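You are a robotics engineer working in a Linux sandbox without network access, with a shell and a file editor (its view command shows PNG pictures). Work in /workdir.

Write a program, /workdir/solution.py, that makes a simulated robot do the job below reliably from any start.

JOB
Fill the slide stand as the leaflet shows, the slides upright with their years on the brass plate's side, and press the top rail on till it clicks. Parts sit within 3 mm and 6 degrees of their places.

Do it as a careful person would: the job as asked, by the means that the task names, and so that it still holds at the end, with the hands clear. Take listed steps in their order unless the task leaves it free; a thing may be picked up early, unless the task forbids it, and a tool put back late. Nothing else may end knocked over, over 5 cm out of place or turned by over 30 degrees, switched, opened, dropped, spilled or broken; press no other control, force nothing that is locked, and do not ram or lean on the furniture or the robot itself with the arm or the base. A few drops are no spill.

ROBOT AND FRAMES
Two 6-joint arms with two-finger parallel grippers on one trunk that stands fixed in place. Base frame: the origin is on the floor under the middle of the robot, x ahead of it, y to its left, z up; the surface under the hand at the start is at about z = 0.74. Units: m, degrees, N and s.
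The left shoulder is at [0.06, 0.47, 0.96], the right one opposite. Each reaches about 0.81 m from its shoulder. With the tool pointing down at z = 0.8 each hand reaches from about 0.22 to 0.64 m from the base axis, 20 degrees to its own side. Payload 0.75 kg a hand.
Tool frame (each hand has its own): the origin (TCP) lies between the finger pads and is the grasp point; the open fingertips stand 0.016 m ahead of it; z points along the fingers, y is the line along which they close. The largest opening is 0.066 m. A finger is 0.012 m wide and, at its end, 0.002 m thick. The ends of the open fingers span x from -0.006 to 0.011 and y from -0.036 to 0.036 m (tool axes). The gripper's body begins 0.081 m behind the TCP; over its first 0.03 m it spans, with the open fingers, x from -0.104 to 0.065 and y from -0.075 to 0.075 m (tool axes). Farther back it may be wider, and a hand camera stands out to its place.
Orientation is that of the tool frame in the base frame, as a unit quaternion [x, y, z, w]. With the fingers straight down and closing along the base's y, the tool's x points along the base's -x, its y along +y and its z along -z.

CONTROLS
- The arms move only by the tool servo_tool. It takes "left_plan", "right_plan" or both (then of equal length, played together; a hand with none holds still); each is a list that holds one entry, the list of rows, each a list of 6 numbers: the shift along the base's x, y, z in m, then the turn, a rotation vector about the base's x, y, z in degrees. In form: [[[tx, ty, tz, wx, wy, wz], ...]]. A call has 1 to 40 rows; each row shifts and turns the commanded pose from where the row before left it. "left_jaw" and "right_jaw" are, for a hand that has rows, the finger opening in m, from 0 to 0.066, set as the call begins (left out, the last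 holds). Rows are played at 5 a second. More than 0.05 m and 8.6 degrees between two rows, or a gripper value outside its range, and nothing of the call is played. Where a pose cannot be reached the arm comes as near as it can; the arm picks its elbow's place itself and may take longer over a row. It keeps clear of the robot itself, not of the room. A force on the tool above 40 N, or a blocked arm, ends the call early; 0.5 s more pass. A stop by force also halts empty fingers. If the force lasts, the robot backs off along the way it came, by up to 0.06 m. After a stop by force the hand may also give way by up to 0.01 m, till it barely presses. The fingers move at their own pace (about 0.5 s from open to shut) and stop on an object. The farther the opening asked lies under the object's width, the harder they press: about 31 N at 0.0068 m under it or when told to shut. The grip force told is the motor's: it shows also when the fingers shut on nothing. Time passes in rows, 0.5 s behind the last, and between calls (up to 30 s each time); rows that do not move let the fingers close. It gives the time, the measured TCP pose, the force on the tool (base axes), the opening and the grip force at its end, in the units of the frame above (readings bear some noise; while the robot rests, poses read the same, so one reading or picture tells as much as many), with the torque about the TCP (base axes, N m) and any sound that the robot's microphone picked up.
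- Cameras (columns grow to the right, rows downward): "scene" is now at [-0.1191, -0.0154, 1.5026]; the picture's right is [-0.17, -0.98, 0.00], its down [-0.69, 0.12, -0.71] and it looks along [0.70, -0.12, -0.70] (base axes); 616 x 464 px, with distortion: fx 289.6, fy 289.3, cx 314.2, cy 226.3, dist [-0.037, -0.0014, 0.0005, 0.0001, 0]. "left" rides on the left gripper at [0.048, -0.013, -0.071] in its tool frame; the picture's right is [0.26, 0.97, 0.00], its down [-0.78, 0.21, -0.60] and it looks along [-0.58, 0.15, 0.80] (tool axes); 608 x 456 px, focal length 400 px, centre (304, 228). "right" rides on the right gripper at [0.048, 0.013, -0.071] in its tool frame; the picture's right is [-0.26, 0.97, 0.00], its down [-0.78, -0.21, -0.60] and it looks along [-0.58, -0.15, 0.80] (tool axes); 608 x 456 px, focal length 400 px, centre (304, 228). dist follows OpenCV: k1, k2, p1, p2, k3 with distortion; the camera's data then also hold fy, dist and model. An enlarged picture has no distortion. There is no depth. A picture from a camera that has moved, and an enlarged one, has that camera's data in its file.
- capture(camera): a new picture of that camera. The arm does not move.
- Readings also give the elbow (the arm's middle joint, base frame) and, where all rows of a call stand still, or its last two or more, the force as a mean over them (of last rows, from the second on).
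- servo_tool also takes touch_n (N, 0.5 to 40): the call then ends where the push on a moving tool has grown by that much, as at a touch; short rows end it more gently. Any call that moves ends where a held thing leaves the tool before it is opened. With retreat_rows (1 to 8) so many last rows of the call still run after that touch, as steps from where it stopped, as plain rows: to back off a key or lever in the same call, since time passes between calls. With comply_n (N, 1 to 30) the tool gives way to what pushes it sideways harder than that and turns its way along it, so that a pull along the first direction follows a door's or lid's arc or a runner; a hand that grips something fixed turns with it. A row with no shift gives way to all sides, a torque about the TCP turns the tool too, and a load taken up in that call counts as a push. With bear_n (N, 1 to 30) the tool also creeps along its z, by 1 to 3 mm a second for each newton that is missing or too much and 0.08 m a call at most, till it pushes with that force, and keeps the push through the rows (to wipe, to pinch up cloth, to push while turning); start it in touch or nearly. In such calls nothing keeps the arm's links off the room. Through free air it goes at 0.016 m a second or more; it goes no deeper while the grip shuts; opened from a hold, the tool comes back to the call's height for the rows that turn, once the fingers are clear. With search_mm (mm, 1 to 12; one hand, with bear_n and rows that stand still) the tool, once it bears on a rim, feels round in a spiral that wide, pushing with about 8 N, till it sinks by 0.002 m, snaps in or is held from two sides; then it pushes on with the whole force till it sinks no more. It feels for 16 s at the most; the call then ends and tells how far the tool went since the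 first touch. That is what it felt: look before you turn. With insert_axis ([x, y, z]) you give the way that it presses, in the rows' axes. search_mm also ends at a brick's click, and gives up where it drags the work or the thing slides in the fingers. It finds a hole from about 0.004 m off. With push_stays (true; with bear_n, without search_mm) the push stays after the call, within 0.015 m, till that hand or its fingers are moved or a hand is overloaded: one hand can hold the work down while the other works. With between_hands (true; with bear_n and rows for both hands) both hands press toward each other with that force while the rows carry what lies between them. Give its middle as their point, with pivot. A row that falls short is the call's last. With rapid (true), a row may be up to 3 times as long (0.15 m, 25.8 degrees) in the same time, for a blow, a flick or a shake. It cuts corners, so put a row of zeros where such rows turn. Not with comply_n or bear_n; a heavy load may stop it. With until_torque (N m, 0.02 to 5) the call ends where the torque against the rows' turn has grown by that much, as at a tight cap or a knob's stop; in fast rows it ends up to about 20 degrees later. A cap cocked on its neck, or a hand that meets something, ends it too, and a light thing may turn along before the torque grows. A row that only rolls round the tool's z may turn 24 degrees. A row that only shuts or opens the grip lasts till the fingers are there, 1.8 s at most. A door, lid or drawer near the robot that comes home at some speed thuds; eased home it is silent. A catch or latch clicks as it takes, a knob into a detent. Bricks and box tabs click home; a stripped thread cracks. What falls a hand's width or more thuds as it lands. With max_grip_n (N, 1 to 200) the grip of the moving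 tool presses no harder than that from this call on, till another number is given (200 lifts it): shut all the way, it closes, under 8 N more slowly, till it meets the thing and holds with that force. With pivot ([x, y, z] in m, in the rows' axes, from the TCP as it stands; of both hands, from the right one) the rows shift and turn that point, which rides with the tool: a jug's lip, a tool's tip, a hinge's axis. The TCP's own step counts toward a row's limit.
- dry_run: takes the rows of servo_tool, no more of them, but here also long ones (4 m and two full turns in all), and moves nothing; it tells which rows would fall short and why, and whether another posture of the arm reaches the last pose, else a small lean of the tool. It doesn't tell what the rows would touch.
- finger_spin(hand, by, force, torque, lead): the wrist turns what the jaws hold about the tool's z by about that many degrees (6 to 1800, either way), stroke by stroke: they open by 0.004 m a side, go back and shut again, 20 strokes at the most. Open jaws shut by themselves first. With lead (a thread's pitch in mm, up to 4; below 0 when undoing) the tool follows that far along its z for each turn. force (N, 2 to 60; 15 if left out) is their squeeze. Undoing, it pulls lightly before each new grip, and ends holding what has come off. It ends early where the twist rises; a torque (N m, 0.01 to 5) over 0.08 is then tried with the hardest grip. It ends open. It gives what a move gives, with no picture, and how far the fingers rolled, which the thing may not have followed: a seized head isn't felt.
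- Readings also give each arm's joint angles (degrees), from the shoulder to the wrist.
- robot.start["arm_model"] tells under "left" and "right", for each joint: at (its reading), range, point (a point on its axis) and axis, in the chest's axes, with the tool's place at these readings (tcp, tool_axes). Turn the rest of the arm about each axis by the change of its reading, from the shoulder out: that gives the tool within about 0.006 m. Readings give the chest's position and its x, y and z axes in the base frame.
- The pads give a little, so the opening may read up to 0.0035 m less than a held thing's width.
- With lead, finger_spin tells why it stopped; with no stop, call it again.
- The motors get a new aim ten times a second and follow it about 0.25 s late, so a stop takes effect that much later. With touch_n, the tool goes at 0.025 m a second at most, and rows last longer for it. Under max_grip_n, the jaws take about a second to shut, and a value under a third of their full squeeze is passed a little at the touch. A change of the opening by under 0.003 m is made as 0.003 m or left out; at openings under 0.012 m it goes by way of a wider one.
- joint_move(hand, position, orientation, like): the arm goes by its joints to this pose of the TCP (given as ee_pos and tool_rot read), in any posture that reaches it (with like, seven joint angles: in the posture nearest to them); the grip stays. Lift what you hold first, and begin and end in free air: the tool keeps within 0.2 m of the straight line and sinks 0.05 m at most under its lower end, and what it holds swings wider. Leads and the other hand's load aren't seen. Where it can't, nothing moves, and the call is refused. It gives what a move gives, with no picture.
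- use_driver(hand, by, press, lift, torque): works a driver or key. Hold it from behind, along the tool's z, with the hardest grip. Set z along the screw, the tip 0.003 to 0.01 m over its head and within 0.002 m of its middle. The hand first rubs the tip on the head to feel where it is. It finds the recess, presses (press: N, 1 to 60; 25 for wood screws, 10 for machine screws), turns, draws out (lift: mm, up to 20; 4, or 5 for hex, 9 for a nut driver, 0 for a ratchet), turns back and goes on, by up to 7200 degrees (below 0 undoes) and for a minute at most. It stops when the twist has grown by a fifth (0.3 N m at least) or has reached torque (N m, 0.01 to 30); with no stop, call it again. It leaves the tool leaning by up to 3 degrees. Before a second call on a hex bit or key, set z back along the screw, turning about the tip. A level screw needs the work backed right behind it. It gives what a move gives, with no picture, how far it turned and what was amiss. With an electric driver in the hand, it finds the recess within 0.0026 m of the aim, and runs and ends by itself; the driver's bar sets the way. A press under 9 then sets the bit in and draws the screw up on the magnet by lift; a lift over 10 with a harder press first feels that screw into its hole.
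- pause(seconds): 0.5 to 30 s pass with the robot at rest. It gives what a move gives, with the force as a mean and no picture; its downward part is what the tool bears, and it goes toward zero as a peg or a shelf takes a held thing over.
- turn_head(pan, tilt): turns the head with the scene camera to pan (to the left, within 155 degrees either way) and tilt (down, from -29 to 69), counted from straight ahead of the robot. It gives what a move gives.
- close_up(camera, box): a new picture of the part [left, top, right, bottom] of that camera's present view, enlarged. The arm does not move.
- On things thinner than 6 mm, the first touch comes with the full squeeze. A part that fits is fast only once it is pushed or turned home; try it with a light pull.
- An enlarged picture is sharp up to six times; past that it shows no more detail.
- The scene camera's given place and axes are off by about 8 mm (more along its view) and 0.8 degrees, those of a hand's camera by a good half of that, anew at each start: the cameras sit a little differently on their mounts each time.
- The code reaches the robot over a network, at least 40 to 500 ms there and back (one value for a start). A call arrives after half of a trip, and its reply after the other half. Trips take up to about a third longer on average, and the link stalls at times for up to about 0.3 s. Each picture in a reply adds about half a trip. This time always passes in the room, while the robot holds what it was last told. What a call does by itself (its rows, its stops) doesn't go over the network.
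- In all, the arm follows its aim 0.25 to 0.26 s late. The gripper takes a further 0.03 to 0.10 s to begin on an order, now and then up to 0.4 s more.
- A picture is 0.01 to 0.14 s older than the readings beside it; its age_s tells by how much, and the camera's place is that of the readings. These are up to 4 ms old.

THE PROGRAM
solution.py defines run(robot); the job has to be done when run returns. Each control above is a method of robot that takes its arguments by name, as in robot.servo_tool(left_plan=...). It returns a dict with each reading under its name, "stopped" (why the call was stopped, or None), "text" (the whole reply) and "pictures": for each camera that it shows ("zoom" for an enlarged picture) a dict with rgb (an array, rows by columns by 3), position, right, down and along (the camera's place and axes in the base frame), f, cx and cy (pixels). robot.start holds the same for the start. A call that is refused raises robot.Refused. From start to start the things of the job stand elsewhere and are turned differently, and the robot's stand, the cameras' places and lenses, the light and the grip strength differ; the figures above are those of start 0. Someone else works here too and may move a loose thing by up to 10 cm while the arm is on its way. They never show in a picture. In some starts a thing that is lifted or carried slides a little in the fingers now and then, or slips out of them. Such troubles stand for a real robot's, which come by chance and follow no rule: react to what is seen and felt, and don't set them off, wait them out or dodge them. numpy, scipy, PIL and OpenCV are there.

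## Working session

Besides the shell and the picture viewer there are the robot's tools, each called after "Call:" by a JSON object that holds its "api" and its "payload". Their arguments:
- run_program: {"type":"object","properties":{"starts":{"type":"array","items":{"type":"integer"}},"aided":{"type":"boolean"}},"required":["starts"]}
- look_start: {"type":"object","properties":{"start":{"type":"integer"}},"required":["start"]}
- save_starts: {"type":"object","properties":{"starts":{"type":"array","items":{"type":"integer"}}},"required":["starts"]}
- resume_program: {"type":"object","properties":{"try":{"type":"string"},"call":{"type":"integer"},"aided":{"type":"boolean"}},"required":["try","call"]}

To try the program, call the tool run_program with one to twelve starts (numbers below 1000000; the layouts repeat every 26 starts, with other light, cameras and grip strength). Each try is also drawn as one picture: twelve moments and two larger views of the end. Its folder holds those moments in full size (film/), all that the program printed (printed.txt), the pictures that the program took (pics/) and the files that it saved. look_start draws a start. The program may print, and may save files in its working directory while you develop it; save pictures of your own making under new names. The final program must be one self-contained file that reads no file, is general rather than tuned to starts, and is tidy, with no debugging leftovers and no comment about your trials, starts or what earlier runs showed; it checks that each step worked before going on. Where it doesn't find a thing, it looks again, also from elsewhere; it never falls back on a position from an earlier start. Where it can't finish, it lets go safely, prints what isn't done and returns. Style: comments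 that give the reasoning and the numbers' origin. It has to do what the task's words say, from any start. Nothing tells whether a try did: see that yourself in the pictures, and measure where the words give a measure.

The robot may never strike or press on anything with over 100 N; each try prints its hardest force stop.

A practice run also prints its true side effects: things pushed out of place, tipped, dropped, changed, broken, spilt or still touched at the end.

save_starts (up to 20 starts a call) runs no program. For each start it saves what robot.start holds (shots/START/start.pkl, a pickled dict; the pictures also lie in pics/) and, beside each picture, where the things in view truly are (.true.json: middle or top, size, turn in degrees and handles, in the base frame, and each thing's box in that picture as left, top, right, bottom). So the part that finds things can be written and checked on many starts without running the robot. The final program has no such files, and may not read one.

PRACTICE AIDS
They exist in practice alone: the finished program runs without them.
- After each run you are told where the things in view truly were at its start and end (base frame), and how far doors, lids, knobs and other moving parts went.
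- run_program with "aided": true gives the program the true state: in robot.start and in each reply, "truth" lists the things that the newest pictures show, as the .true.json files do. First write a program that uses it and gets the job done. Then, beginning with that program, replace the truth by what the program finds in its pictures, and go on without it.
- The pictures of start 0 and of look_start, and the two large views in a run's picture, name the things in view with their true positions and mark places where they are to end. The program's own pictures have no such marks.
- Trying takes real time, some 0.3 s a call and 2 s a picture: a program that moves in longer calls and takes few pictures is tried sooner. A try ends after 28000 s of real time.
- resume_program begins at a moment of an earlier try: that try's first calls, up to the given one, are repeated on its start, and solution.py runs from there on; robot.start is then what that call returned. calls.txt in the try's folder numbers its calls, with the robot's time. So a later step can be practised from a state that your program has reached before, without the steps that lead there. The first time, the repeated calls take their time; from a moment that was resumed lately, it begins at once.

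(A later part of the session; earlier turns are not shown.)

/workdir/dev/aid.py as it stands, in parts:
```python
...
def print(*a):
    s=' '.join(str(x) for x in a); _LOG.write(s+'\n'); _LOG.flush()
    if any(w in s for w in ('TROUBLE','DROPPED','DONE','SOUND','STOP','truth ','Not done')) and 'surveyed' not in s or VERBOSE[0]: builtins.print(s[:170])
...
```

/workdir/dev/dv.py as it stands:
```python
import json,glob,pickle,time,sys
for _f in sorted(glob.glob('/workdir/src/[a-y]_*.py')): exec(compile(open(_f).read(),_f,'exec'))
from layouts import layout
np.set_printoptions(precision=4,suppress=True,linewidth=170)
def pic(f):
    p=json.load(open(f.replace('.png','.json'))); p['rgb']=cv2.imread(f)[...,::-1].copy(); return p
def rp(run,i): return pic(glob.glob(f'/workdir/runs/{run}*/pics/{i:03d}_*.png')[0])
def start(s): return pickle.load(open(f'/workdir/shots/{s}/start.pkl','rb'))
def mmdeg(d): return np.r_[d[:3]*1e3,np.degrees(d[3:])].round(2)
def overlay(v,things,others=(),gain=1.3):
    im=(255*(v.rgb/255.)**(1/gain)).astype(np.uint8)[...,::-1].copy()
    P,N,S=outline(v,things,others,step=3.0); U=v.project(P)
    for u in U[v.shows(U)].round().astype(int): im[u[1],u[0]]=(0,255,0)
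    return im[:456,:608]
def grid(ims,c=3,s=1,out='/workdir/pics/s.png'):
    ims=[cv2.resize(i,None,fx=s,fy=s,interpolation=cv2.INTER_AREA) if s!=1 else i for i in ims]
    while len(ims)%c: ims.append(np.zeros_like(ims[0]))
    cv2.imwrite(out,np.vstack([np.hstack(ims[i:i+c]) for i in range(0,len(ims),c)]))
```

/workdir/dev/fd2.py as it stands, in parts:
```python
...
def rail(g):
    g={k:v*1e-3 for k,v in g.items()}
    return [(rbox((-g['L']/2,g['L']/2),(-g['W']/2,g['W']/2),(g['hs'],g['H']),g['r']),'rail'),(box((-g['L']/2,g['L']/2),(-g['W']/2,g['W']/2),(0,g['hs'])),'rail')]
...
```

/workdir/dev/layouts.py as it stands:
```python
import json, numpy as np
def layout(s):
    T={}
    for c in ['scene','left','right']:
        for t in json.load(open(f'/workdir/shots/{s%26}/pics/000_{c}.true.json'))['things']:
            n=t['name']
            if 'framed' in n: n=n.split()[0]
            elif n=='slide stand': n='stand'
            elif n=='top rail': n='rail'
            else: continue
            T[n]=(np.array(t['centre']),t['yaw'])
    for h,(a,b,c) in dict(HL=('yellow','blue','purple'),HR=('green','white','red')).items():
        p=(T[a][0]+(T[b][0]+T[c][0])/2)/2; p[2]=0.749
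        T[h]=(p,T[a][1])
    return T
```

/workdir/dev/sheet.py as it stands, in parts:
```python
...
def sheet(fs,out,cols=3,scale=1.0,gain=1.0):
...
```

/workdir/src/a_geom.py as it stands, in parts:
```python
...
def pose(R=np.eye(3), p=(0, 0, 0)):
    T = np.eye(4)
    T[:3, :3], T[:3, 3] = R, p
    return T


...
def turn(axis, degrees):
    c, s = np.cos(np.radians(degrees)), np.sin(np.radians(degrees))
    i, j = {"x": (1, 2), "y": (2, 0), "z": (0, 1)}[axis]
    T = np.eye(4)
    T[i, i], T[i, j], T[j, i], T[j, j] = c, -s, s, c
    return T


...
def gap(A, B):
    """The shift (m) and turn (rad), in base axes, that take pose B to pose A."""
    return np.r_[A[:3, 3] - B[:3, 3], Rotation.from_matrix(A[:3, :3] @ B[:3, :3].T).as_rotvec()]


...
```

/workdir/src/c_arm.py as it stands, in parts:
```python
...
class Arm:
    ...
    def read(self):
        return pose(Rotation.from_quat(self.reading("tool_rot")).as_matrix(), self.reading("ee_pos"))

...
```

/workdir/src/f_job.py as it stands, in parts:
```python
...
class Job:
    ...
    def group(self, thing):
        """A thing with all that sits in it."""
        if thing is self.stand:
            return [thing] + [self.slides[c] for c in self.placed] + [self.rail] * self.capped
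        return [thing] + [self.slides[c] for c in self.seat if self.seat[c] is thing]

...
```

View /workdir/pics/s.png

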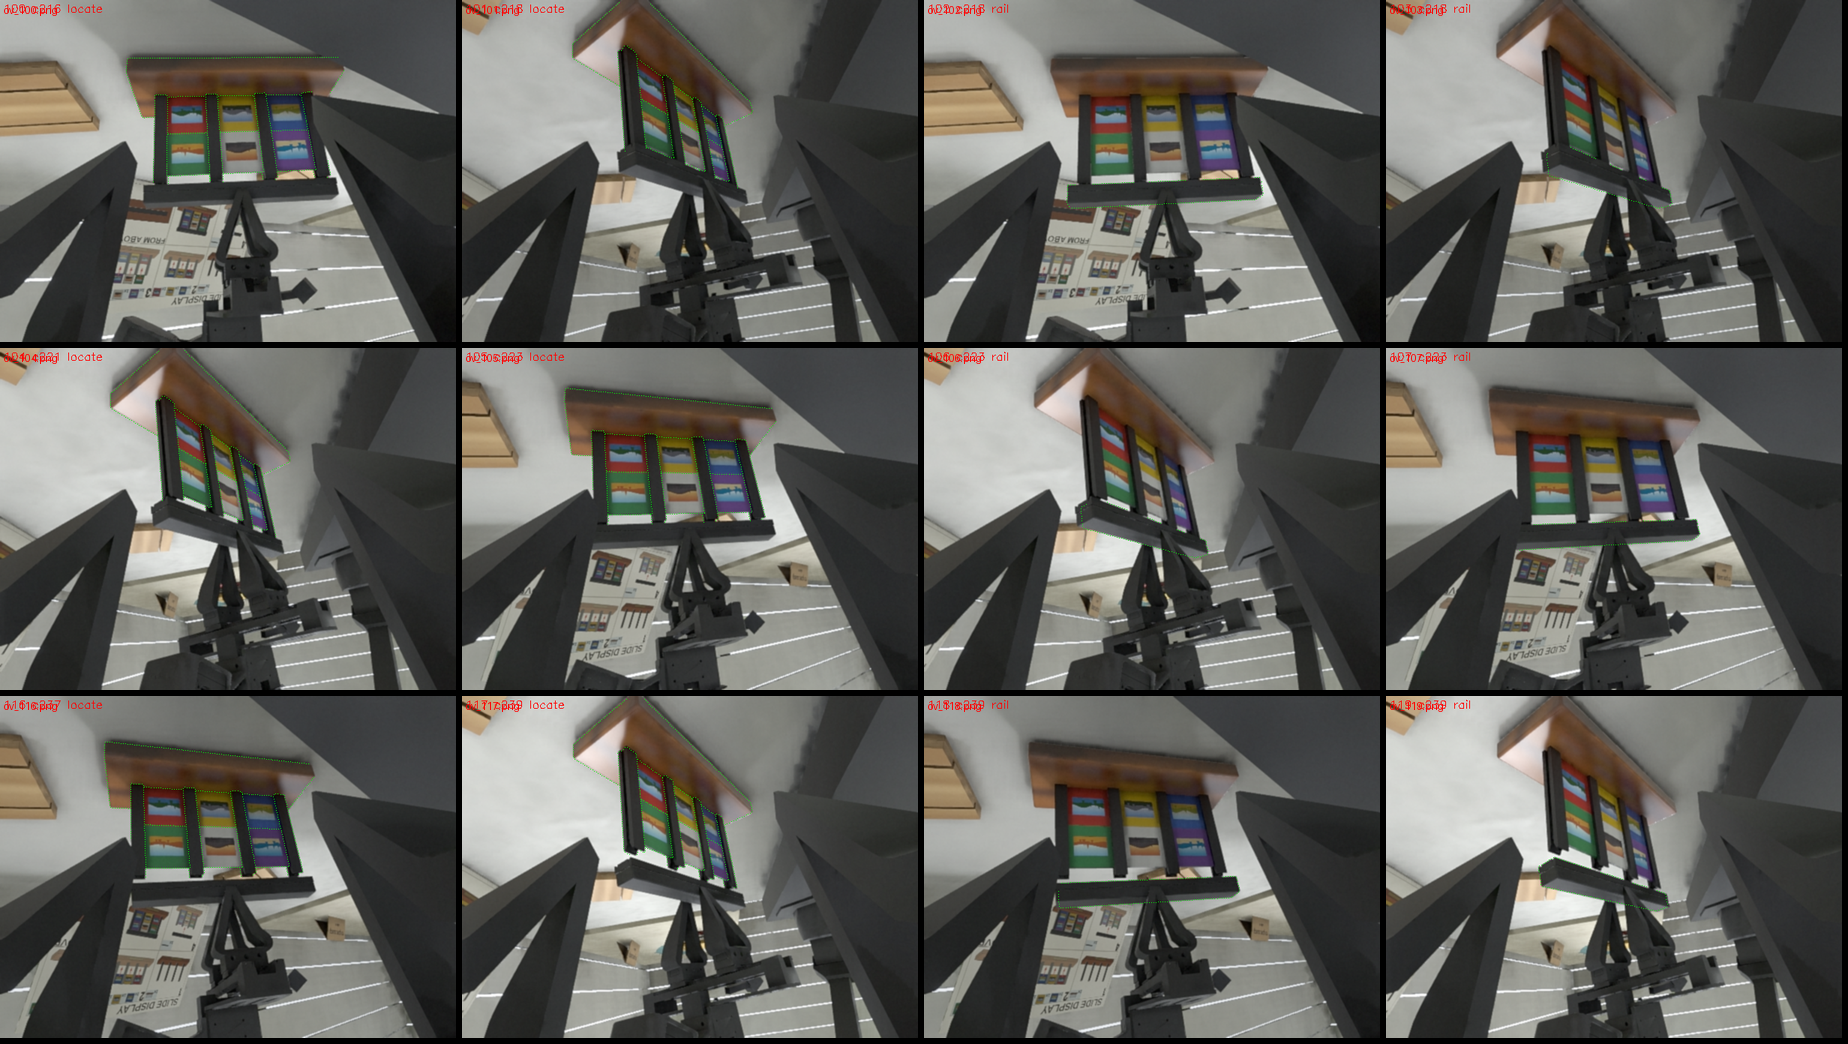

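```bash
cd /workdir/dev; cat > t11.py <<'E'
exec(open('dv.py').read())
def readings(run):
    out={}; cur=None; last={}
    for l in open(glob.glob(f'/workdir/runs/{run}*/texts.txt')[0]):
        if l.startswith('--- '): cur=int(l.split()[1]); last=dict(last); out[cur]=last
        m=re.match(r'(\w+_[\w ]+): (\[.*\]|[-\d.]+)$',l.strip())
        if m: last[m.group(1)]=np.array(json.loads(m.group(2)))
    return out
if __name__=='__main__':
    run,side=sys.argv[1:3]; R=readings(run)
    for l in open(glob.glob(f'/workdir/runs/{run}*/log.txt')[0]):
        m=re.match(r'\s*(\d+) rail( over| on|) \[(.*)\]',l)
        if m:
            r=R[int(m.group(1))]; T=pose(Rotation.from_quat(r[side+'_tool_rot']).as_matrix(),r[side+'_ee_pos'])
            if 'T0' not in globals(): T0=T; F=turn('z',float(sys.argv[3]))[:3,:3]
            d=gap(T,T0); d=mmdeg(np.r_[F.T@d[:3],F.T@d[3:]]).round(1); off=np.array(m.group(3).split(),float)
            print(m.group(1),m.group(2).ljust(5),'read',d,'seen',off,'diff',(off-d).round(1),np.delete(r[side+'_joint angles'],2))
E
python3 t11.py 019_start111 left 117 | cut -c1-220
```

```text
214       read [0. 0. 0. 0. 0. 0.] seen [ 3.3 -2.2 24.2 -1.6 -0.5 -1.6] diff [ 3.3 -2.2 24.2 -1.6 -0.5 -1.6] [61.5 38.7 59.  -4.6 84.4 -5.1]
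218  over read [ -2.9   0.6 -15.7   1.2   0.2   1.4] seen [-3.2  7.3 12.4  2.3  0.1 -1.2] diff [-0.3  6.7 28.1  1.1 -0.1 -2.6] [61.1 40.1 59.5 -3.4 82.5 -4.1]
223  over read [  1.2  -5.6 -15.6  -1.1   0.2   2.7] seen [ 1.5 -0.2 11.   0.7 -0.   0.1] diff [ 0.3  5.4 26.6  1.8 -0.2 -2.6] [61.3 39.3 61.1 -5.7 81.8 -2.2]
227  on   read [ -1.5  -5.2 -18.2  -2.2   1.1   2.4] seen [-1.4 -3.2  6.7 -1.8  0.3  1.9] diff [ 0.1  2.  24.9  0.4 -0.8 -0.5] [61.8 39.3 61.7 -6.8 80.3 -1.7]
233  over read [ -1.   -3.  -13.5  -0.2   0.8   0.9] seen [-8.8  6.8 14.7  2.3  1.  -1.5] diff [-7.8  9.8 28.2  2.5  0.2 -2.4] [61.2 39.  61.  -4.8 81.3 -4.2]
239  over read [  3.6  -6.4 -10.7  -2.6   0.9   2.3] seen [ 7.5 -8.9 12.3 -3.7  0.1  1.9] diff [ 3.9 -2.5 23.  -1.1 -0.8 -0.4] [61.7 37.9 62.7 -7.1 81.  -1.8]
244  over read [ -3.   -0.1 -11.6   1.4   0.6   0.8] seen [-7.5  6.4 14.9  2.4  0.4 -0.6] diff [-4.5  6.5 26.5  1.  -0.2 -1.4] [61.  39.7 59.5 -3.3 82.5 -4.8]
250  over read [  4.4  -4.5 -14.8  -1.4   0.4   1.4] seen [ 4.6 -2.3 10.4 -1.2  0.   0.9] diff [ 0.2  2.2 25.2  0.2 -0.4 -0.5] [61.5 38.2 62.9 -6.  80.8 -3.2]
261       read [2.3 1.3 3.7 0.3 0.1 0.5] seen [ 5.8 -1.4 27.7 -2.   0.  -0.9] diff [ 3.5 -2.7 24.  -2.3 -0.1 -1.4] [61.4 38.1 59.4 -4.2 84.6 -4.7]
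267  over read [ -3.6   1.4 -11.8   2.2  -0.1   1.7] seen [-0.8  0.6 11.5  0.1 -0.2  0.2] diff [ 2.8 -0.8 23.3 -2.1 -0.1 -1.5] [60.8 40.4 58.2 -2.4 83.8 -4.4]
271  on   read [ -3.4   0.1 -19.2   1.5   0.6   1.2] seen [-0.1 -0.7  4.9 -1.  -0.   0.7] diff [ 3.3 -0.8 24.1 -2.5 -0.6 -0.5] [61.  40.  60.4 -3.1 81.2 -4.4]
293       read [-1.9  6.1  7.3  3.   0.4  0.7] seen [-0.6  8.  30.4  0.2 -0.3 -0.7] diff [ 1.3  1.9 23.1 -2.8 -0.7 -1.4] [61.  38.7 57.4 -1.6 85.6 -5.3]
298  over read [  0.2  -2.2 -14.5   2.5   0.4   1.6] seen [-3.2  3.8 10.8  1.9 -0.2  0.1] diff [-3.4  6.  25.3 -0.6 -0.6 -1.5] [60.3 39.1 61.  -2.1 81.7 -5. ]
304  over read [  4.2  -5.7 -11.9   0.8   0.8   1.4] seen [ 3.9 -3.8 11.1 -0.6 -0.3  0.7] diff [-0.3  1.9 23.  -1.4 -1.1 -0.7] [60.6 37.8 62.9 -3.9 80.8 -4.5]
310  over read [  0.1  -2.2 -12.3   1.6   1.1   0.4] seen [ 2.2 -2.4  9.4 -1.1  0.2 -0.5] diff [ 2.1 -0.2 21.7 -2.7 -0.9 -0.9] [60.7 38.4 61.8 -3.1 80.8 -5.5]
316  over read [ -2.1  -1.  -13.3   2.7   0.8   1. ] seen [ 2.4 -3.6  8.  -1.  -0.   0.1] diff [ 4.5 -2.6 21.3 -3.7 -0.8 -0.9] [60.3 39.3 60.5 -1.9 81.7 -5.5]
320  over read [ -5.3   1.1 -10.3   3.8   0.6   1. ] seen [-4.7  4.9 12.8  1.9 -0.4  0.4] diff [ 0.6  3.8 23.1 -1.9 -1.  -0.6] [60.2 40.1 58.4 -0.8 83.2 -5.8]
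326  over read [-0.3 -1.5 -7.3  1.6  1.4  0.7] seen [-8.2  8.2 18.3  2.6  1.  -1.7] diff [-7.9  9.7 25.6  1.  -0.4 -2.4] [60.7 38.  61.7 -3.  81.1 -5.2]
337       read [10.5 -6.7  6.2 -1.   0.6  2. ] seen [13.9 -8.7 28.6 -3.6 -0.5  1.2] diff [ 3.4 -2.  22.4 -2.6 -1.1 -0.8] [61.1 35.8 63.1 -5.6 82.8 -3.2]
342  over read [-3.4 -0.6 -9.7  2.7  0.8  1. ] seen [ 1.2 -2.9 10.3 -0.9 -0.2  0.1] diff [ 4.6 -2.3 20.  -3.6 -1.  -0.9] [60.4 39.5 59.3 -1.8 82.5 -5.5]
347  over read [ -4.5   1.2 -11.5   3.8   0.5   1. ] seen [-2.1  2.3 11.1  0.9 -0.4 -0. ] diff [ 2.4  1.1 22.6 -2.9 -0.9 -1. ] [60.2 40.1 58.6 -0.8 83.1 -5.9]
353  over read [ -1.2   0.9 -10.8   2.9   0.9   1.2] seen [ 1.5  0.6 10.7 -0.1  0.   0. ] diff [ 2.7 -0.3 21.5 -3.  -0.9 -1.2] [60.4 38.9 60.7 -1.7 81.8 -5.2]
357  on   read [ -2.8   0.2 -17.    2.7   1.2   1.2] seen [-2.6  4.2  6.7  1.3 -0.1  0.3] diff [ 0.2  4.  23.7 -1.4 -1.3 -0.9] [60.5 39.3 61.2 -1.8 80.5 -5.2]
363  over read [-1.  -2.6 -9.5  1.8  1.6  0.5] seen [ 4.7 -5.6  9.9 -1.7 -0.1 -0.2] diff [ 5.7 -3.  19.4 -3.5 -1.7 -0.7] [60.5 38.2 61.6 -2.8 80.8 -5.6]
369  over read [-6.2  0.8 -7.6  3.7  1.9  1. ] seen [-7.2  6.1 16.5  2.4  0.4  0.1] diff [-1.   5.3 24.1 -1.3 -1.5 -0.9] [60.2 39.2 59.5 -0.9 81.7 -5.7]
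375  over read [  1.4  -4.2 -10.3   1.    1.7   0.9] seen [ 3.1 -3.7 11.5 -1.4  0.4 -0. ] diff [ 1.7  0.5 21.8 -2.4 -1.3 -0.9] [60.6 37.6 62.9 -3.6 79.9 -4.8]
386       read [-1.1  0.   9.5  3.1  0.9  1.2] seen [ 1.9 -1.  32.  -0.6 -0.3 -0.3] diff [ 3.  -1.  22.5 -3.7 -1.2 -1.5] [60.3 38.1 58.2 -1.5 85.  -5.5]
393  over read [ -4.3   0.3 -12.2   3.4   1.4   1.7] seen [-5.9  5.6 12.2  2.2  0.1  0.8] diff [-1.6  5.3 24.4 -1.2 -1.3 -0.9] [60.2 39.3 60.2 -1.1 81.4 -4.9]
398  over read [  2.2  -4.  -11.7   1.    1.7   0.8] seen [-0.8  0.8 12.3  0.4  0.3 -0.4] diff [-3.   4.8 24.  -0.6 -1.4 -1.2] [60.6 37.5 63.5 -3.6 79.6 -5. ]
402  on   read [  0.9  -3.3 -22.1   0.3   2.2   0.9] seen [-1.5  0.9  2.  -2.3  0.5 -0.1] diff [-2.4  4.2 24.1 -2.6 -1.7 -1. ] [61.  37.8 64.9 -4.3 77.3 -4.2]
```

```bash
cd /workdir/dev; ls ../runs/019_start111/pics | sed -n '150,175p' | tr '\n' ' '; ls ../runs/019_start111/*.pkl; grep -n -E '^ *(21[2-9]|22[0-9]|23[0-9]) ' ../runs/019_start111/calls.txt | cut -c1-150 | head -30; head -5 ../runs/019_start111/calls.txt | cut -c1-200
```

```text
252_right.png 254_right.json 254_right.png 256_right.json 256_right.png 260_right.json 260_right.png 262_right.json 262_right.png 264_right.json 264_right.png 266_right.json 266_right.png 270_right.json 270_right.png 273_right.json 273_right.png 277_right.json 277_right.png 279_right.json 279_right.png 282_right.json 282_right.png 284_right.json 284_right.png 289_right.json ../runs/019_start111/state_107.pkl
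../runs/019_start111/state_137.pkl
../runs/019_start111/state_158.pkl
../runs/019_start111/state_178.pkl
../runs/019_start111/state_198.pkl
../runs/019_start111/state_411.pkl
../runs/019_start111/state_86.pkl
212:212 443.2 s capture
213:213 450.1 s servo_tool
214:214 450.5 s capture
215:215 454.9 s servo_tool
216:216 455.4 s capture
217:217 461.3 s servo_tool
218:218 461.8 s capture
219:219 465.1 s servo_tool
220:220 466.4 s servo_tool
221:221 466.9 s capture
222:222 472.2 s servo_tool
223:223 472.6 s capture
224:224 476.1 s servo_tool
225:225 476.6 s capture
226:226 481.8 s servo_tool
227:227 482.3 s capture
228:228 485.9 s servo_tool
229:229 487.2 s servo_tool
230:230 488.6 s servo_tool
231:231 489.1 s capture
232:232 494.1 s servo_tool
233:233 494.6 s capture
234:234 497.8 s servo_tool
235:235 499.1 s servo_tool
236:236 500.4 s servo_tool
237:237 500.9 s capture
238:238 506.2 s servo_tool
239:239 506.7 s capture
1 2.4 s servo_tool
2 6.1 s servo_tool
3 6.6 s capture
4 7.7 s capture
5 9.9 s turn_head
```

```bash
cd /workdir/dev; cat > t12.py <<'E'
import cv2,numpy as np,sys
d='/workdir/runs/019_start111/'
ims=[]
for i in (102,103,114,115,118,119,122,123,126,127,110,111):
    im=cv2.imread(d+f'ov_{i:03d}.png'); g=(im[...,1]==255)&(im[...,0]==0)&(im[...,2]==0); y,x=np.nonzero(g); cx,cy=int(x.mean()),int(y.mean())
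    c=np.pad(im,((200,200),(200,200),(0,0)))[cy+200-70:cy+200+50,cx+200-160:cx+200+160]
    c=(255*(c/255.)**0.7).astype(np.uint8)
    c=cv2.resize(c,None,fx=2.8,fy=2.8,interpolation=cv2.INTER_CUBIC); cv2.putText(c,str(i),(5,20),0,0.7,(0,0,255),2); ims.append(c)
cv2.imwrite('/workdir/pics/s.png',np.vstack([np.hstack(ims[i:i+2]) for i in range(0,10,2)]))
E
python3 t12.py
```

```text
(no output)
```

View /workdir/pics/s.png

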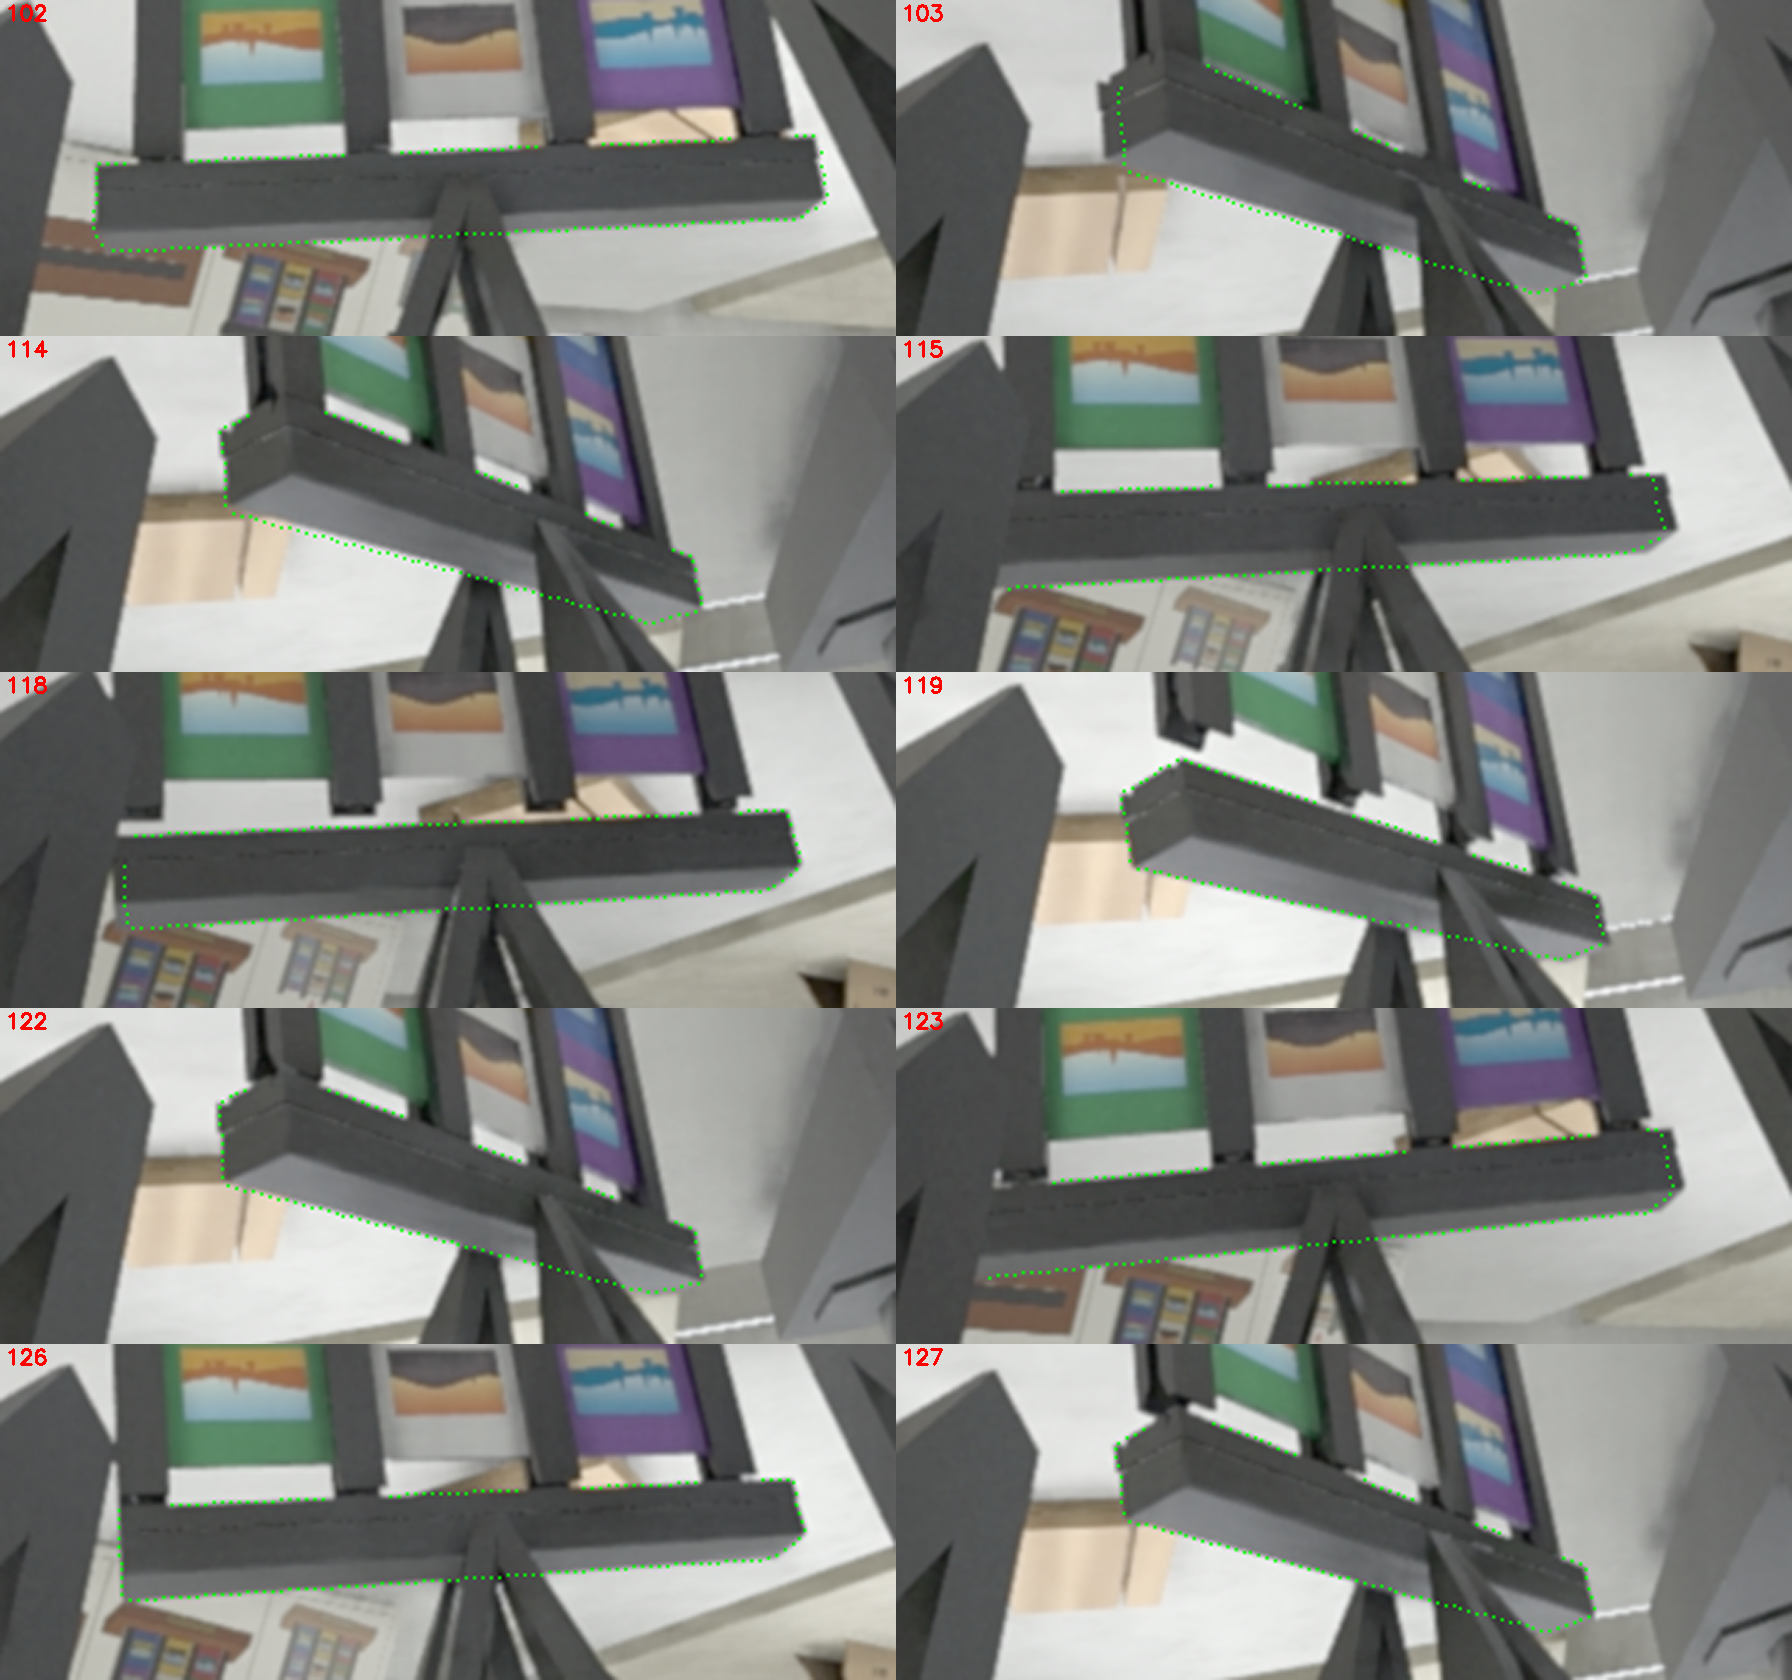

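```bash
cd /workdir; for s in 107 109 112; do echo == $s; grep -B7 TROUBLE runs/019_start$s/log.txt | cut -c1-180; done; grep -E 'surveyed|shove|dragged' runs/019_start112/log.txt | head -8 | cut -c1-200
```

```text
== 107
115 ov52 locate holder 0.98/200 [-0.1  0.8 -0.5 -0.2  0.1 -0. ]
115 ov53 slide green 1.00/83 [ 0.  -0.   0.1  0.  -0.   0. ]
115 year 0.943
120 ov54 held green 0.94/109 [ 0.5  0.4 -4.6  0.  -0.1 -0.2]
120 ov55 locate stand 0.77/233 [-0.2 -0.4 -0.4 -0.2 -0.  -0.1]
124 ov56 held green 0.98/109 [-0.1 -0.5  0.3  0.5  0.1  0.2]
124 ov57 locate stand 0.85/92 [-1.1  1.3  2.4 -0.  -0.5 -0. ]
124 TROUBLE the stand is not where it was
--
146 ov71 locate holder 0.91/234 [ 0.1  0.4 -0.2 -0.3  0.1 -0.5]
146 ov72 slide white 1.00/79 [-0.2 -0.3  0.3 -0.  -0.  -0.2]
146 year 1.106
151 ov73 held white 1.00/102 [ 0.5 -0.1 -0.2 -0.1 -0.3  0. ]
151 ov74 locate stand 0.82/197 [ 1.1 -2.3 -0.2  0.2  0.5  0.8]
154 ov75 held white 0.97/102 [-0.  -0.1  0.1  0.  -0.1 -0.1]
154 ov76 locate stand 0.78/208 [-0.4  0.5  0.7 -0.2 -0.1 -0.1]
154 TROUBLE the stand is not where it was
== 109
 54 ov17 locate holder 0.83/269 [-2.5  0.2 -1.5  0.3 -0.9  0.6]
 54 ov18 slide red 1.00/88 [ 0.  -0.1  0.1 -0.  -0.1 -0.1]
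 54 year 0.958
 60 ov19 held red 0.97/117 [-0.7 -0.7 -0.2  2.4  0.1 -0.5]
 60 ov20 locate stand 0.93/251 [-15.6  -2.8  -6.2  -3.5   1.7  -3.2]
 64 ov21 held red 0.94/117 [ 0.2 -0.1  0.1  0.2  0.1  0.4]
 64 ov22 locate stand 0.80/115 [ 1.8 -5.2 -1.3  2.3 -1.4  1.1]
64 TROUBLE the stand is not where it was
--
168 over [ 0.7  3.2 11.9 -0.   0.3  0.2]
172 ov87 held white 0.97/115 [ 0.  -0.   0.   0.   0.   0.1]
172 ov88 locate stand 0.92/104 [ 0.9 -0.4 -0.3 -0.1 -0.1 -0. ]
172 over [ 0.7  2.6 10.5  0.2  0.  -0.2]
176 ov89 held white 0.97/115 [-0.   0.  -0.  -0.  -0.  -0.1]
176 ov90 locate stand 0.92/119 [-0.1  0.3  0.3  0.1  0.   0. ]
176 over [-0.6  1.4  9.9  0.1  0.2 -0.1]
176 TROUBLE the white slide does not go into its grooves
--
251 shove stand left x -0.01 z-axis [ 0.71 -0.   -0.71] y-axis [-0. -1.  0.] 9/14 [0.3626 0.1114] -14 -> [ 0.4826 -0.0036] 9
253 ov128 locate stand 0.91/334 [-2.7 -3.7  4.2  0.1 -0.3 -0.5]
255 ov129 locate stand 0.93/376 [ 0.8 -0.3 -2.1  0.2  0.   0. ]
258 dragged [ 0.472 -0.01 ] 7
264 ov130 survey stand 0.52/269 [ 6.5  1.1 -7.1  1.6 -0.5 -1.2]
265 ov131 survey stand 0.35/238 [-31.2  -1.9 -22.9   1.6  -0.3 -12.1]
266 ov132 survey stand 0.29/263 [16.9  2.3 22.9 -0.7  0.3  6.6]
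266 TROUBLE the head camera does not find the stand
== 112
 30 ov7 survey holder 0.75/161 [ 8.  -1.6  6.7 -0.1  0.6  9.5]
 31 ov8 survey holder 0.90/201 [-0.7  6.7  7.2 -0.2 -0.3 -0.6]
 32 ov9 survey rail 0.99/180 [ 4.7 -2.1  6.3  0.2  0.1  0.6]
 32 surveyed stand [0.581 0.03 ] 87 holder [0.54  0.275] -84 holder [ 0.526 -0.277] -113 rail [ 0.323 -0.123] 145 | truth stand [0.575 0.033] 87 rail [ 0.32 -0.12] -35
 32 shove stand right x -0.089 z-axis [-0.   -0.5  -0.87] y-axis [ 1. -0.  0.] 13/13 [0.5806 0.0298] 87 -> [ 0.4006 -0.0452] 162
 34 ov10 locate stand 0.72/92 [ 0.3 -2.8  5.3  4.5  1.4 -3.2]
 36 ov11 locate stand 0.68/148 [-3.7 -2.4  2.4 -1.3  3.6 -0.4]
36 TROUBLE the stand is not where it was
--
 43 ov14 survey holder 0.90/201 [-0.7  6.7  7.2 -0.2 -0.3 -0.6]
 44 ov15 survey rail 0.99/180 [ 4.7 -2.1  6.2  0.2  0.1  0.6]
 44 surveyed stand [0.581 0.03 ] 87 holder [0.54  0.275] -85 holder [ 0.526 -0.277] -113 rail [ 0.323 -0.123] 145 | truth stand [0.575 0.033] 87 rail [ 0.32 -0.12] -35
 44 shove rail right x 0.003 z-axis [ 0.  0. -1.] y-axis [0. 1. 0.] 4/4 [ 0.3226 -0.1231] 145 -> [ 0.3226 -0.1681] 130
 46 ov16 locate rail 0.98/170 [-0.1  8.1  4.3  2.6 -0.4  1.1]
 48 ov17 locate rail 0.97/216 [-1.1 -2.9  5.3  8.   0.4  0.6]
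   STOP 51 stopped in row 2 (right hand): the force on the tool passed its limit at 41 N (the readings are from after the stop); the commanded pose is now the measured one
51 TROUBLE the right arm was stopped: stopped in row 2 (right hand): the force on the tool passed its limit at 41 N (the readings are from after the stop); the commanded pose is no
 11 surveyed stand [0.581 0.03 ] 87 holder [0.54  0.275] -84 holder [ 0.526 -0.277] -113 rail [ 0.367 -0.031] 129 | truth stand [0.575 0.033] 87 rail [ 0.363 -0.028] -51
 11 shove rail right x 0.003 z-axis [ 0.  0. -1.] y-axis [0. 1. 0.] 7/7 [ 0.3669 -0.031 ] 129 -> [ 0.3219 -0.121 ] 144
 23 dragged [ 0.324 -0.123] 143
 32 surveyed stand [0.581 0.03 ] 87 holder [0.54  0.275] -84 holder [ 0.526 -0.277] -113 rail [ 0.323 -0.123] 145 | truth stand [0.575 0.033] 87 rail [ 0.32 -0.12] -35
 32 shove stand right x -0.089 z-axis [-0.   -0.5  -0.87] y-axis [ 1. -0.  0.] 13/13 [0.5806 0.0298] 87 -> [ 0.4006 -0.0452] 162
 44 surveyed stand [0.581 0.03 ] 87 holder [0.54  0.275] -85 holder [ 0.526 -0.277] -113 rail [ 0.323 -0.123] 145 | truth stand [0.575 0.033] 87 rail [ 0.32 -0.12] -35
 44 shove rail right x 0.003 z-axis [ 0.  0. -1.] y-axis [0. 1. 0.] 4/4 [ 0.3226 -0.1231] 145 -> [ 0.3226 -0.1681] 130
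 59 surveyed stand [0.581 0.03 ] 87 holder [0.54  0.275] -84 holder [ 0.526 -0.277] -113 rail [ 0.323 -0.123] 145 | truth stand [0.575 0.033] 87 rail [ 0.32 -0.12] -35
```

```bash
cd /workdir/dev; cat > ov2.py <<'E'
import sys,glob
from sheet import sheet
o=dict(a.split('=') for a in sys.argv[1:] if '=' in a); fs=[]
for a in sys.argv[1:]:
    if ':' in a:
        r,ids=a.split(':'); d=glob.glob(f'/workdir/runs/{r}')[0]
        for i in ids.split(','):
            lo,hi=(i.split('-')+[i])[:2]; fs+=[f'{d}/ov_{k:03d}.png' for k in range(int(lo),int(hi)+1)]
sheet(fs,'/workdir/pics/s.png',int(o.get('c',3)),float(o.get('s',1)),float(o.get('g',1)))
E
python3 ov2.py 019_start107:57,76 019_start109:22,130,90 019_start112:10,11,16,17 s=0.9; sed -n '/slide white/,/TROUBLE/p' ../runs/019_start109/log.txt | grep -E 'over|slide|in \['; grep -A12 -E '^--- (49|50|51) ' ../runs/019_start112/texts.txt | grep -E '^---|right_(ee|force)'
```

```text
144 slide white right (array([ 0.   , -0.003,  0.013]), array([ 0.  ,  0.5 , -0.87])) 0.041
148 ov76 slide white 1.00/87 [-0.  0.  0.  0. -0.  0.]
157 over [-2.8 -7.3 -1.5  1.8 -0.2  0.7]
161 over [-1.3  6.9  7.4 -0.7 -0.9 -0.4]
164 over [ 0.3  3.8  8.3 -1.3  1.7 -0.3]
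168 over [ 0.7  3.2 11.9 -0.   0.3  0.2]
172 over [ 0.7  2.6 10.5  0.2  0.  -0.2]
176 over [-0.6  1.4  9.9  0.1  0.2 -0.1]
176 TROUBLE the white slide does not go into its grooves
--- 49 servo_tool {'right_plan': 4, 'right_jaw': 0.066}
right_ee_pos: [0.3028, -0.1238, 0.7667]
right_force: [-1.0, -2.6, 19.6]
--- 50 servo_tool {'right_plan': 2, 'right_jaw': 0.066}
right_ee_pos: [0.3027, -0.1237, 0.7666]
right_force: [-11.2, -18.9, 29.6]
--- 51 servo_tool {'right_plan': 2, 'right_jaw': 0.066}
right_ee_pos: [0.3026, -0.1238, 0.7668]
right_force: [0.3, 1.5, 3.3]
```

View /workdir/pics/s.png

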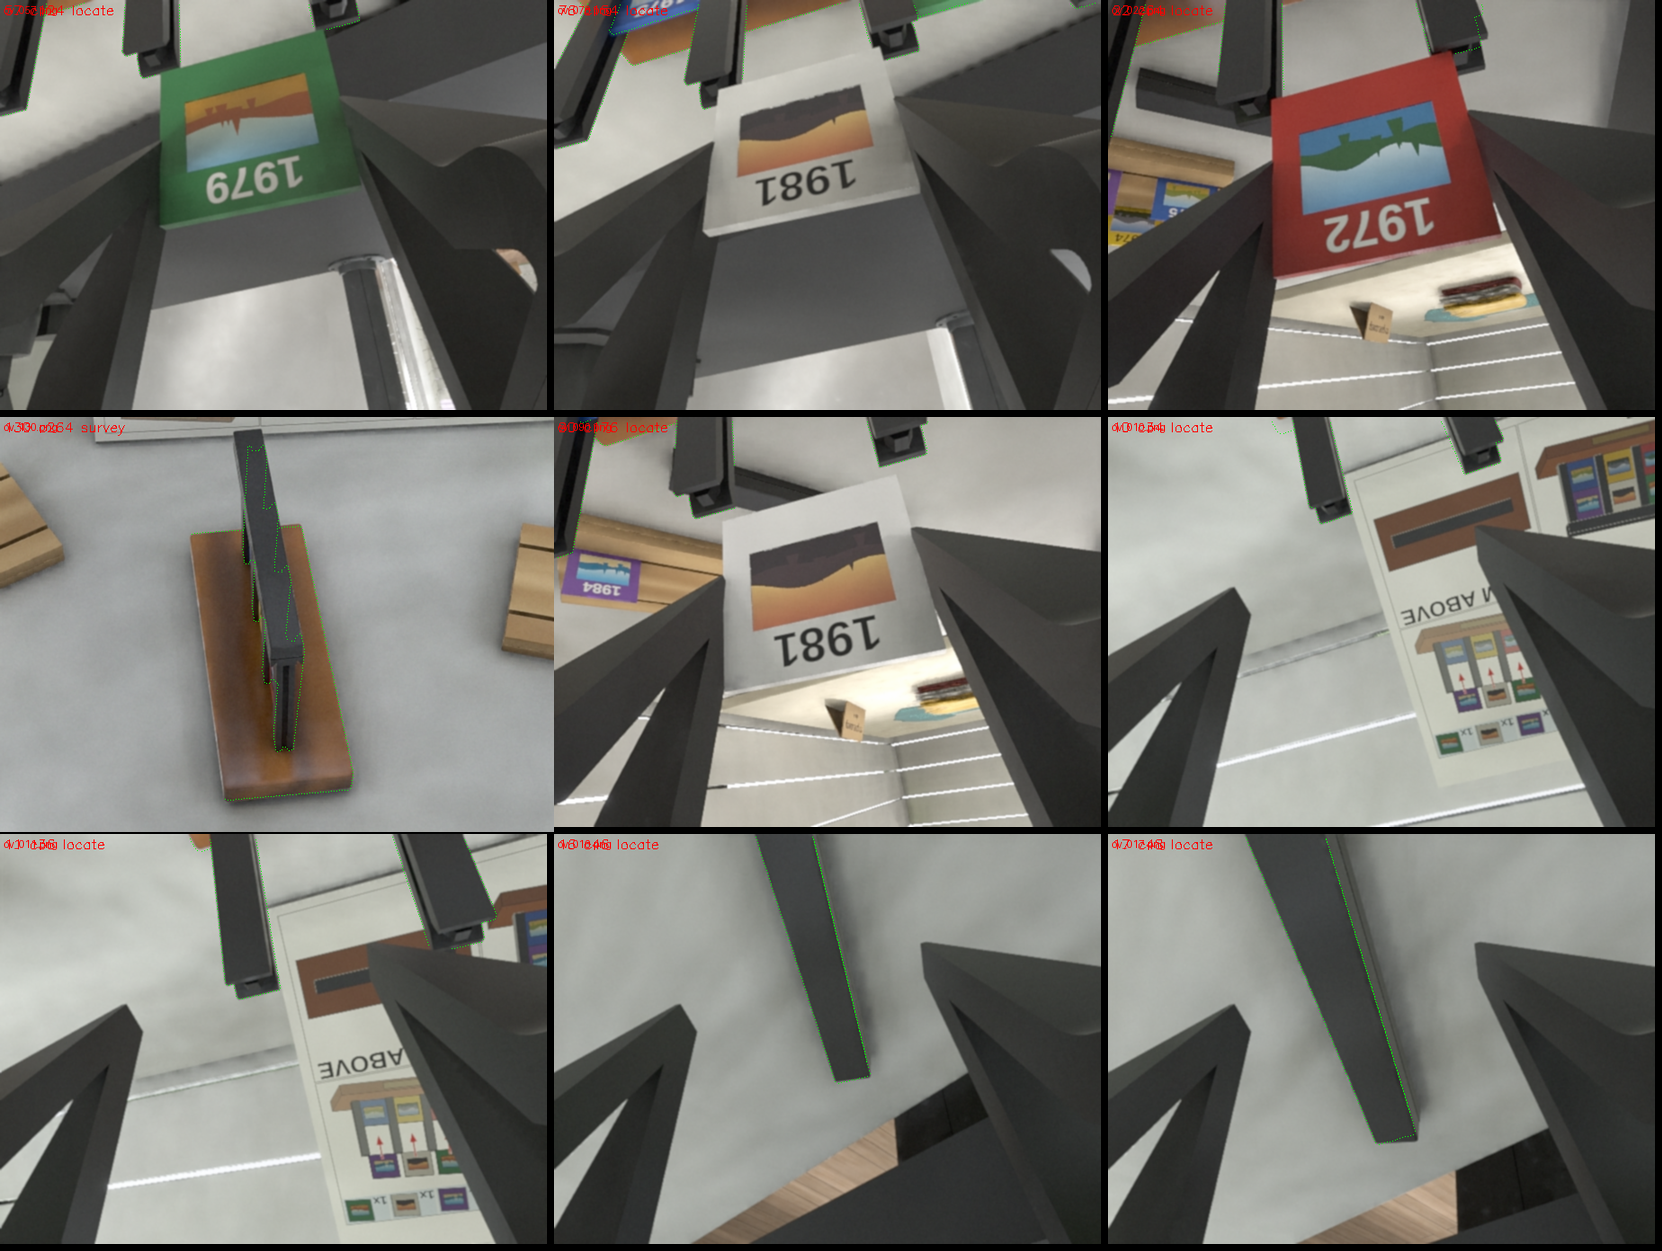

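```bash
cd /workdir/dev; ls ../runs/019_start112/pics | grep png | head -30 | tr '\n' ' '; grep -E 'capture|close_up' ../runs/019_start112/calls.txt | head -30 | cut -d' ' -f1 | tr '\n' ' '; cat > t13.py <<'E'
exec(open('t11.py').read().split("if __name__")[0])
R=readings('019_start109'); side='right'
F=turn('z',-14)[:3,:3]
for l in open('/workdir/runs/019_start109/log.txt'):
    m=re.match(r'\s*(\d+) (over|in) \[(.*)\]',l)
    if m and 150<int(m.group(1))<200:
        r=R[int(m.group(1))]; T=pose(Rotation.from_quat(r[side+'_tool_rot']).as_matrix(),r[side+'_ee_pos'])
        if 'T0' not in globals(): T0=T
        d=gap(T,T0); d=mmdeg(np.r_[F.T@d[:3],F.T@d[3:]]).round(1); off=np.array(m.group(3).split(),float)
        print(m.group(1),m.group(2).ljust(5),'read',d,'seen',off,'diff',(off-d).round(1),np.delete(r[side+'_joint angles'],2))
E
python3 t13.py; sed -n '/slide white/,/TROUBLE/p' ../runs/019_start109/log.txt | grep -E 'locate|held' | cut -c1-100;  grep surveyed ../runs/019_start109/log.txt | cut -c1-60
```

```text
000_left.png 000_right.png 000_scene.png 004_left.png 005_right.png 007_scene.png 008_zoom.png 009_zoom.png 010_zoom.png 011_zoom.png 012_zoom.png 016_right.png 019_right.png 036_zoom.png 037_zoom.png 038_zoom.png 039_zoom.png 040_zoom.png 044_right.png 046_right.png 052_zoom.png 053_zoom.png 054_zoom.png 055_zoom.png 056_zoom.png 060_right.png 062_right.png 072_zoom.png 073_zoom.png 074_zoom.png 3 4 6 7 8 9 10 11 13 16 28 29 30 31 32 34 36 40 41 42 43 44 46 48 55 56 57 58 59 61 157 over  read [0. 0. 0. 0. 0. 0.] seen [-2.8 -7.3 -1.5  1.8 -0.2  0.7] diff [-2.8 -7.3 -1.5  1.8 -0.2  0.7] [ 58.4  42.2  57.9  18.   49.2 -21.4]
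161 over  read [ 1.3  7.7  9.6 -1.7  0.7 -0.3] seen [-1.3  6.9  7.4 -0.7 -0.9 -0.4] diff [-2.6 -0.8 -2.2  1.  -1.6 -0.1] [ 58.6  45.2  50.   16.3  55.5 -18.2]
164 over  read [ 2.2  2.6  6.9 -0.8  1.6 -0. ] seen [ 0.3  3.8  8.3 -1.3  1.7 -0.3] diff [-1.9  1.2  1.4 -0.5  0.1 -0.3] [ 57.9  43.7  53.5  18.7  53.5 -20.5]
168 over  read [ 2.4  1.2  9.8  0.2  0.1 -0.1] seen [ 0.7  3.2 11.9 -0.   0.3  0.2] diff [-1.7  2.   2.1 -0.2  0.2  0.3] [ 58.1  42.1  56.2  18.   50.9 -21.2]
172 over  read [ 2.8  0.1  8.5  0.5  0.  -0.5] seen [ 0.7  2.6 10.5  0.2  0.  -0.2] diff [-2.1  2.5  2.  -0.3  0.   0.3] [ 58.2  41.6  57.3  17.6  49.8 -20.6]
176 over  read [ 1.1 -0.7  7.8  0.3  0.1 -0.3] seen [-0.6  1.4  9.9  0.1  0.2 -0.1] diff [-1.7  2.1  2.1 -0.2  0.1  0.2] [ 58.3  41.5  57.8  17.9  49.8 -21. ]
188 over  read [ 2.9 -2.8  0.6  0.2 -0.2 -0.5] seen [ 0.6 -1.2  2.8 -0.1 -0.2  0. ] diff [-2.3  1.6  2.2 -0.3  0.   0.5] [ 58.2  41.4  59.3  17.9  48.3 -21.3]
190 in    read [  2.1  -2.3 -18.   -0.2  -0.   -0.4] seen [ -0.7  -0.8 -16.2  -0.3   0.    0.4] diff [-2.8  1.5  1.8 -0.1  0.   0.8] [ 58.2  42.7  60.3  18.7  46.5 -22.4]
146 ov74 locate holder 0.98/178 [ 0.6  0.7  0.5  0.1  0.5 -0.3]
148 ov75 locate holder 0.94/226 [-0.3 -0.9 -0.7  0.4  0.   0.1]
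153 ov77 held white 0.83/115 [-0.8  0.9  0.   0.1 -0.1 -0.3]
153 ov78 locate stand 0.93/329 [-0.8  2.  -0.3 -0.5 -0.4 -1.6]
157 ov79 held white 0.96/114 [-0.  -0.   0.   0.1 -0.1 -0.2]
157 ov80 locate stand 0.57/216 [-11.   -5.   -1.9   0.5   1.6   1.1]
161 ov81 held white 0.93/114 [ 0.   0.1 -0.1 -0.1  0.   0. ]
161 ov82 locate stand 0.55/109 [ 5.1 -0.3 -3.9 -1.4 -0.6  0.2]
164 ov83 held white 0.92/114 [-0.   0.  -0.  -0.1 -0.  -0.1]
164 ov84 locate stand 0.85/126 [ 5.   1.1  1.3  1.  -1.4 -0.9]
168 ov85 held white 0.97/115 [-0.   0.  -0.   0.  -0.1  0. ]
168 ov86 locate stand 0.92/100 [ 2.5  0.4  1.   0.6 -0.4 -0.2]
172 ov87 held white 0.97/115 [ 0.  -0.   0.   0.   0.   0.1]
172 ov88 locate stand 0.92/104 [ 0.9 -0.4 -0.3 -0.1 -0.1 -0. ]
176 ov89 held white 0.97/115 [-0.   0.  -0.  -0.  -0.  -0.1]
176 ov90 locate stand 0.92/119 [-0.1  0.3  0.3  0.1  0.   0. ]
 11 surveyed stand [ 0.558 -0.014] 46 holder [ 0.522 -0.272]
 33 surveyed stand [ 0.558 -0.014] 46 holder [ 0.522 -0.272]
 49 surveyed stand [0.363 0.111] -14 holder [ 0.522 -0.272] 
 70 surveyed stand [0.363 0.111] -14 holder [ 0.523 -0.272] 
182 surveyed stand [0.363 0.111] -14 holder [ 0.523 -0.272] 
270 surveyed stand [ 0.474 -0.01 ] 7 holder [ 0.523 -0.272] 
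286 surveyed stand [ 0.559 -0.013] 42 holder [ 0.523 -0.272]
```

```bash
cd /workdir/dev; python3 ov2.py 019_start109:78,80,82,84,20,22 s=1.0 g=1.3
```

```text
(no output)
```

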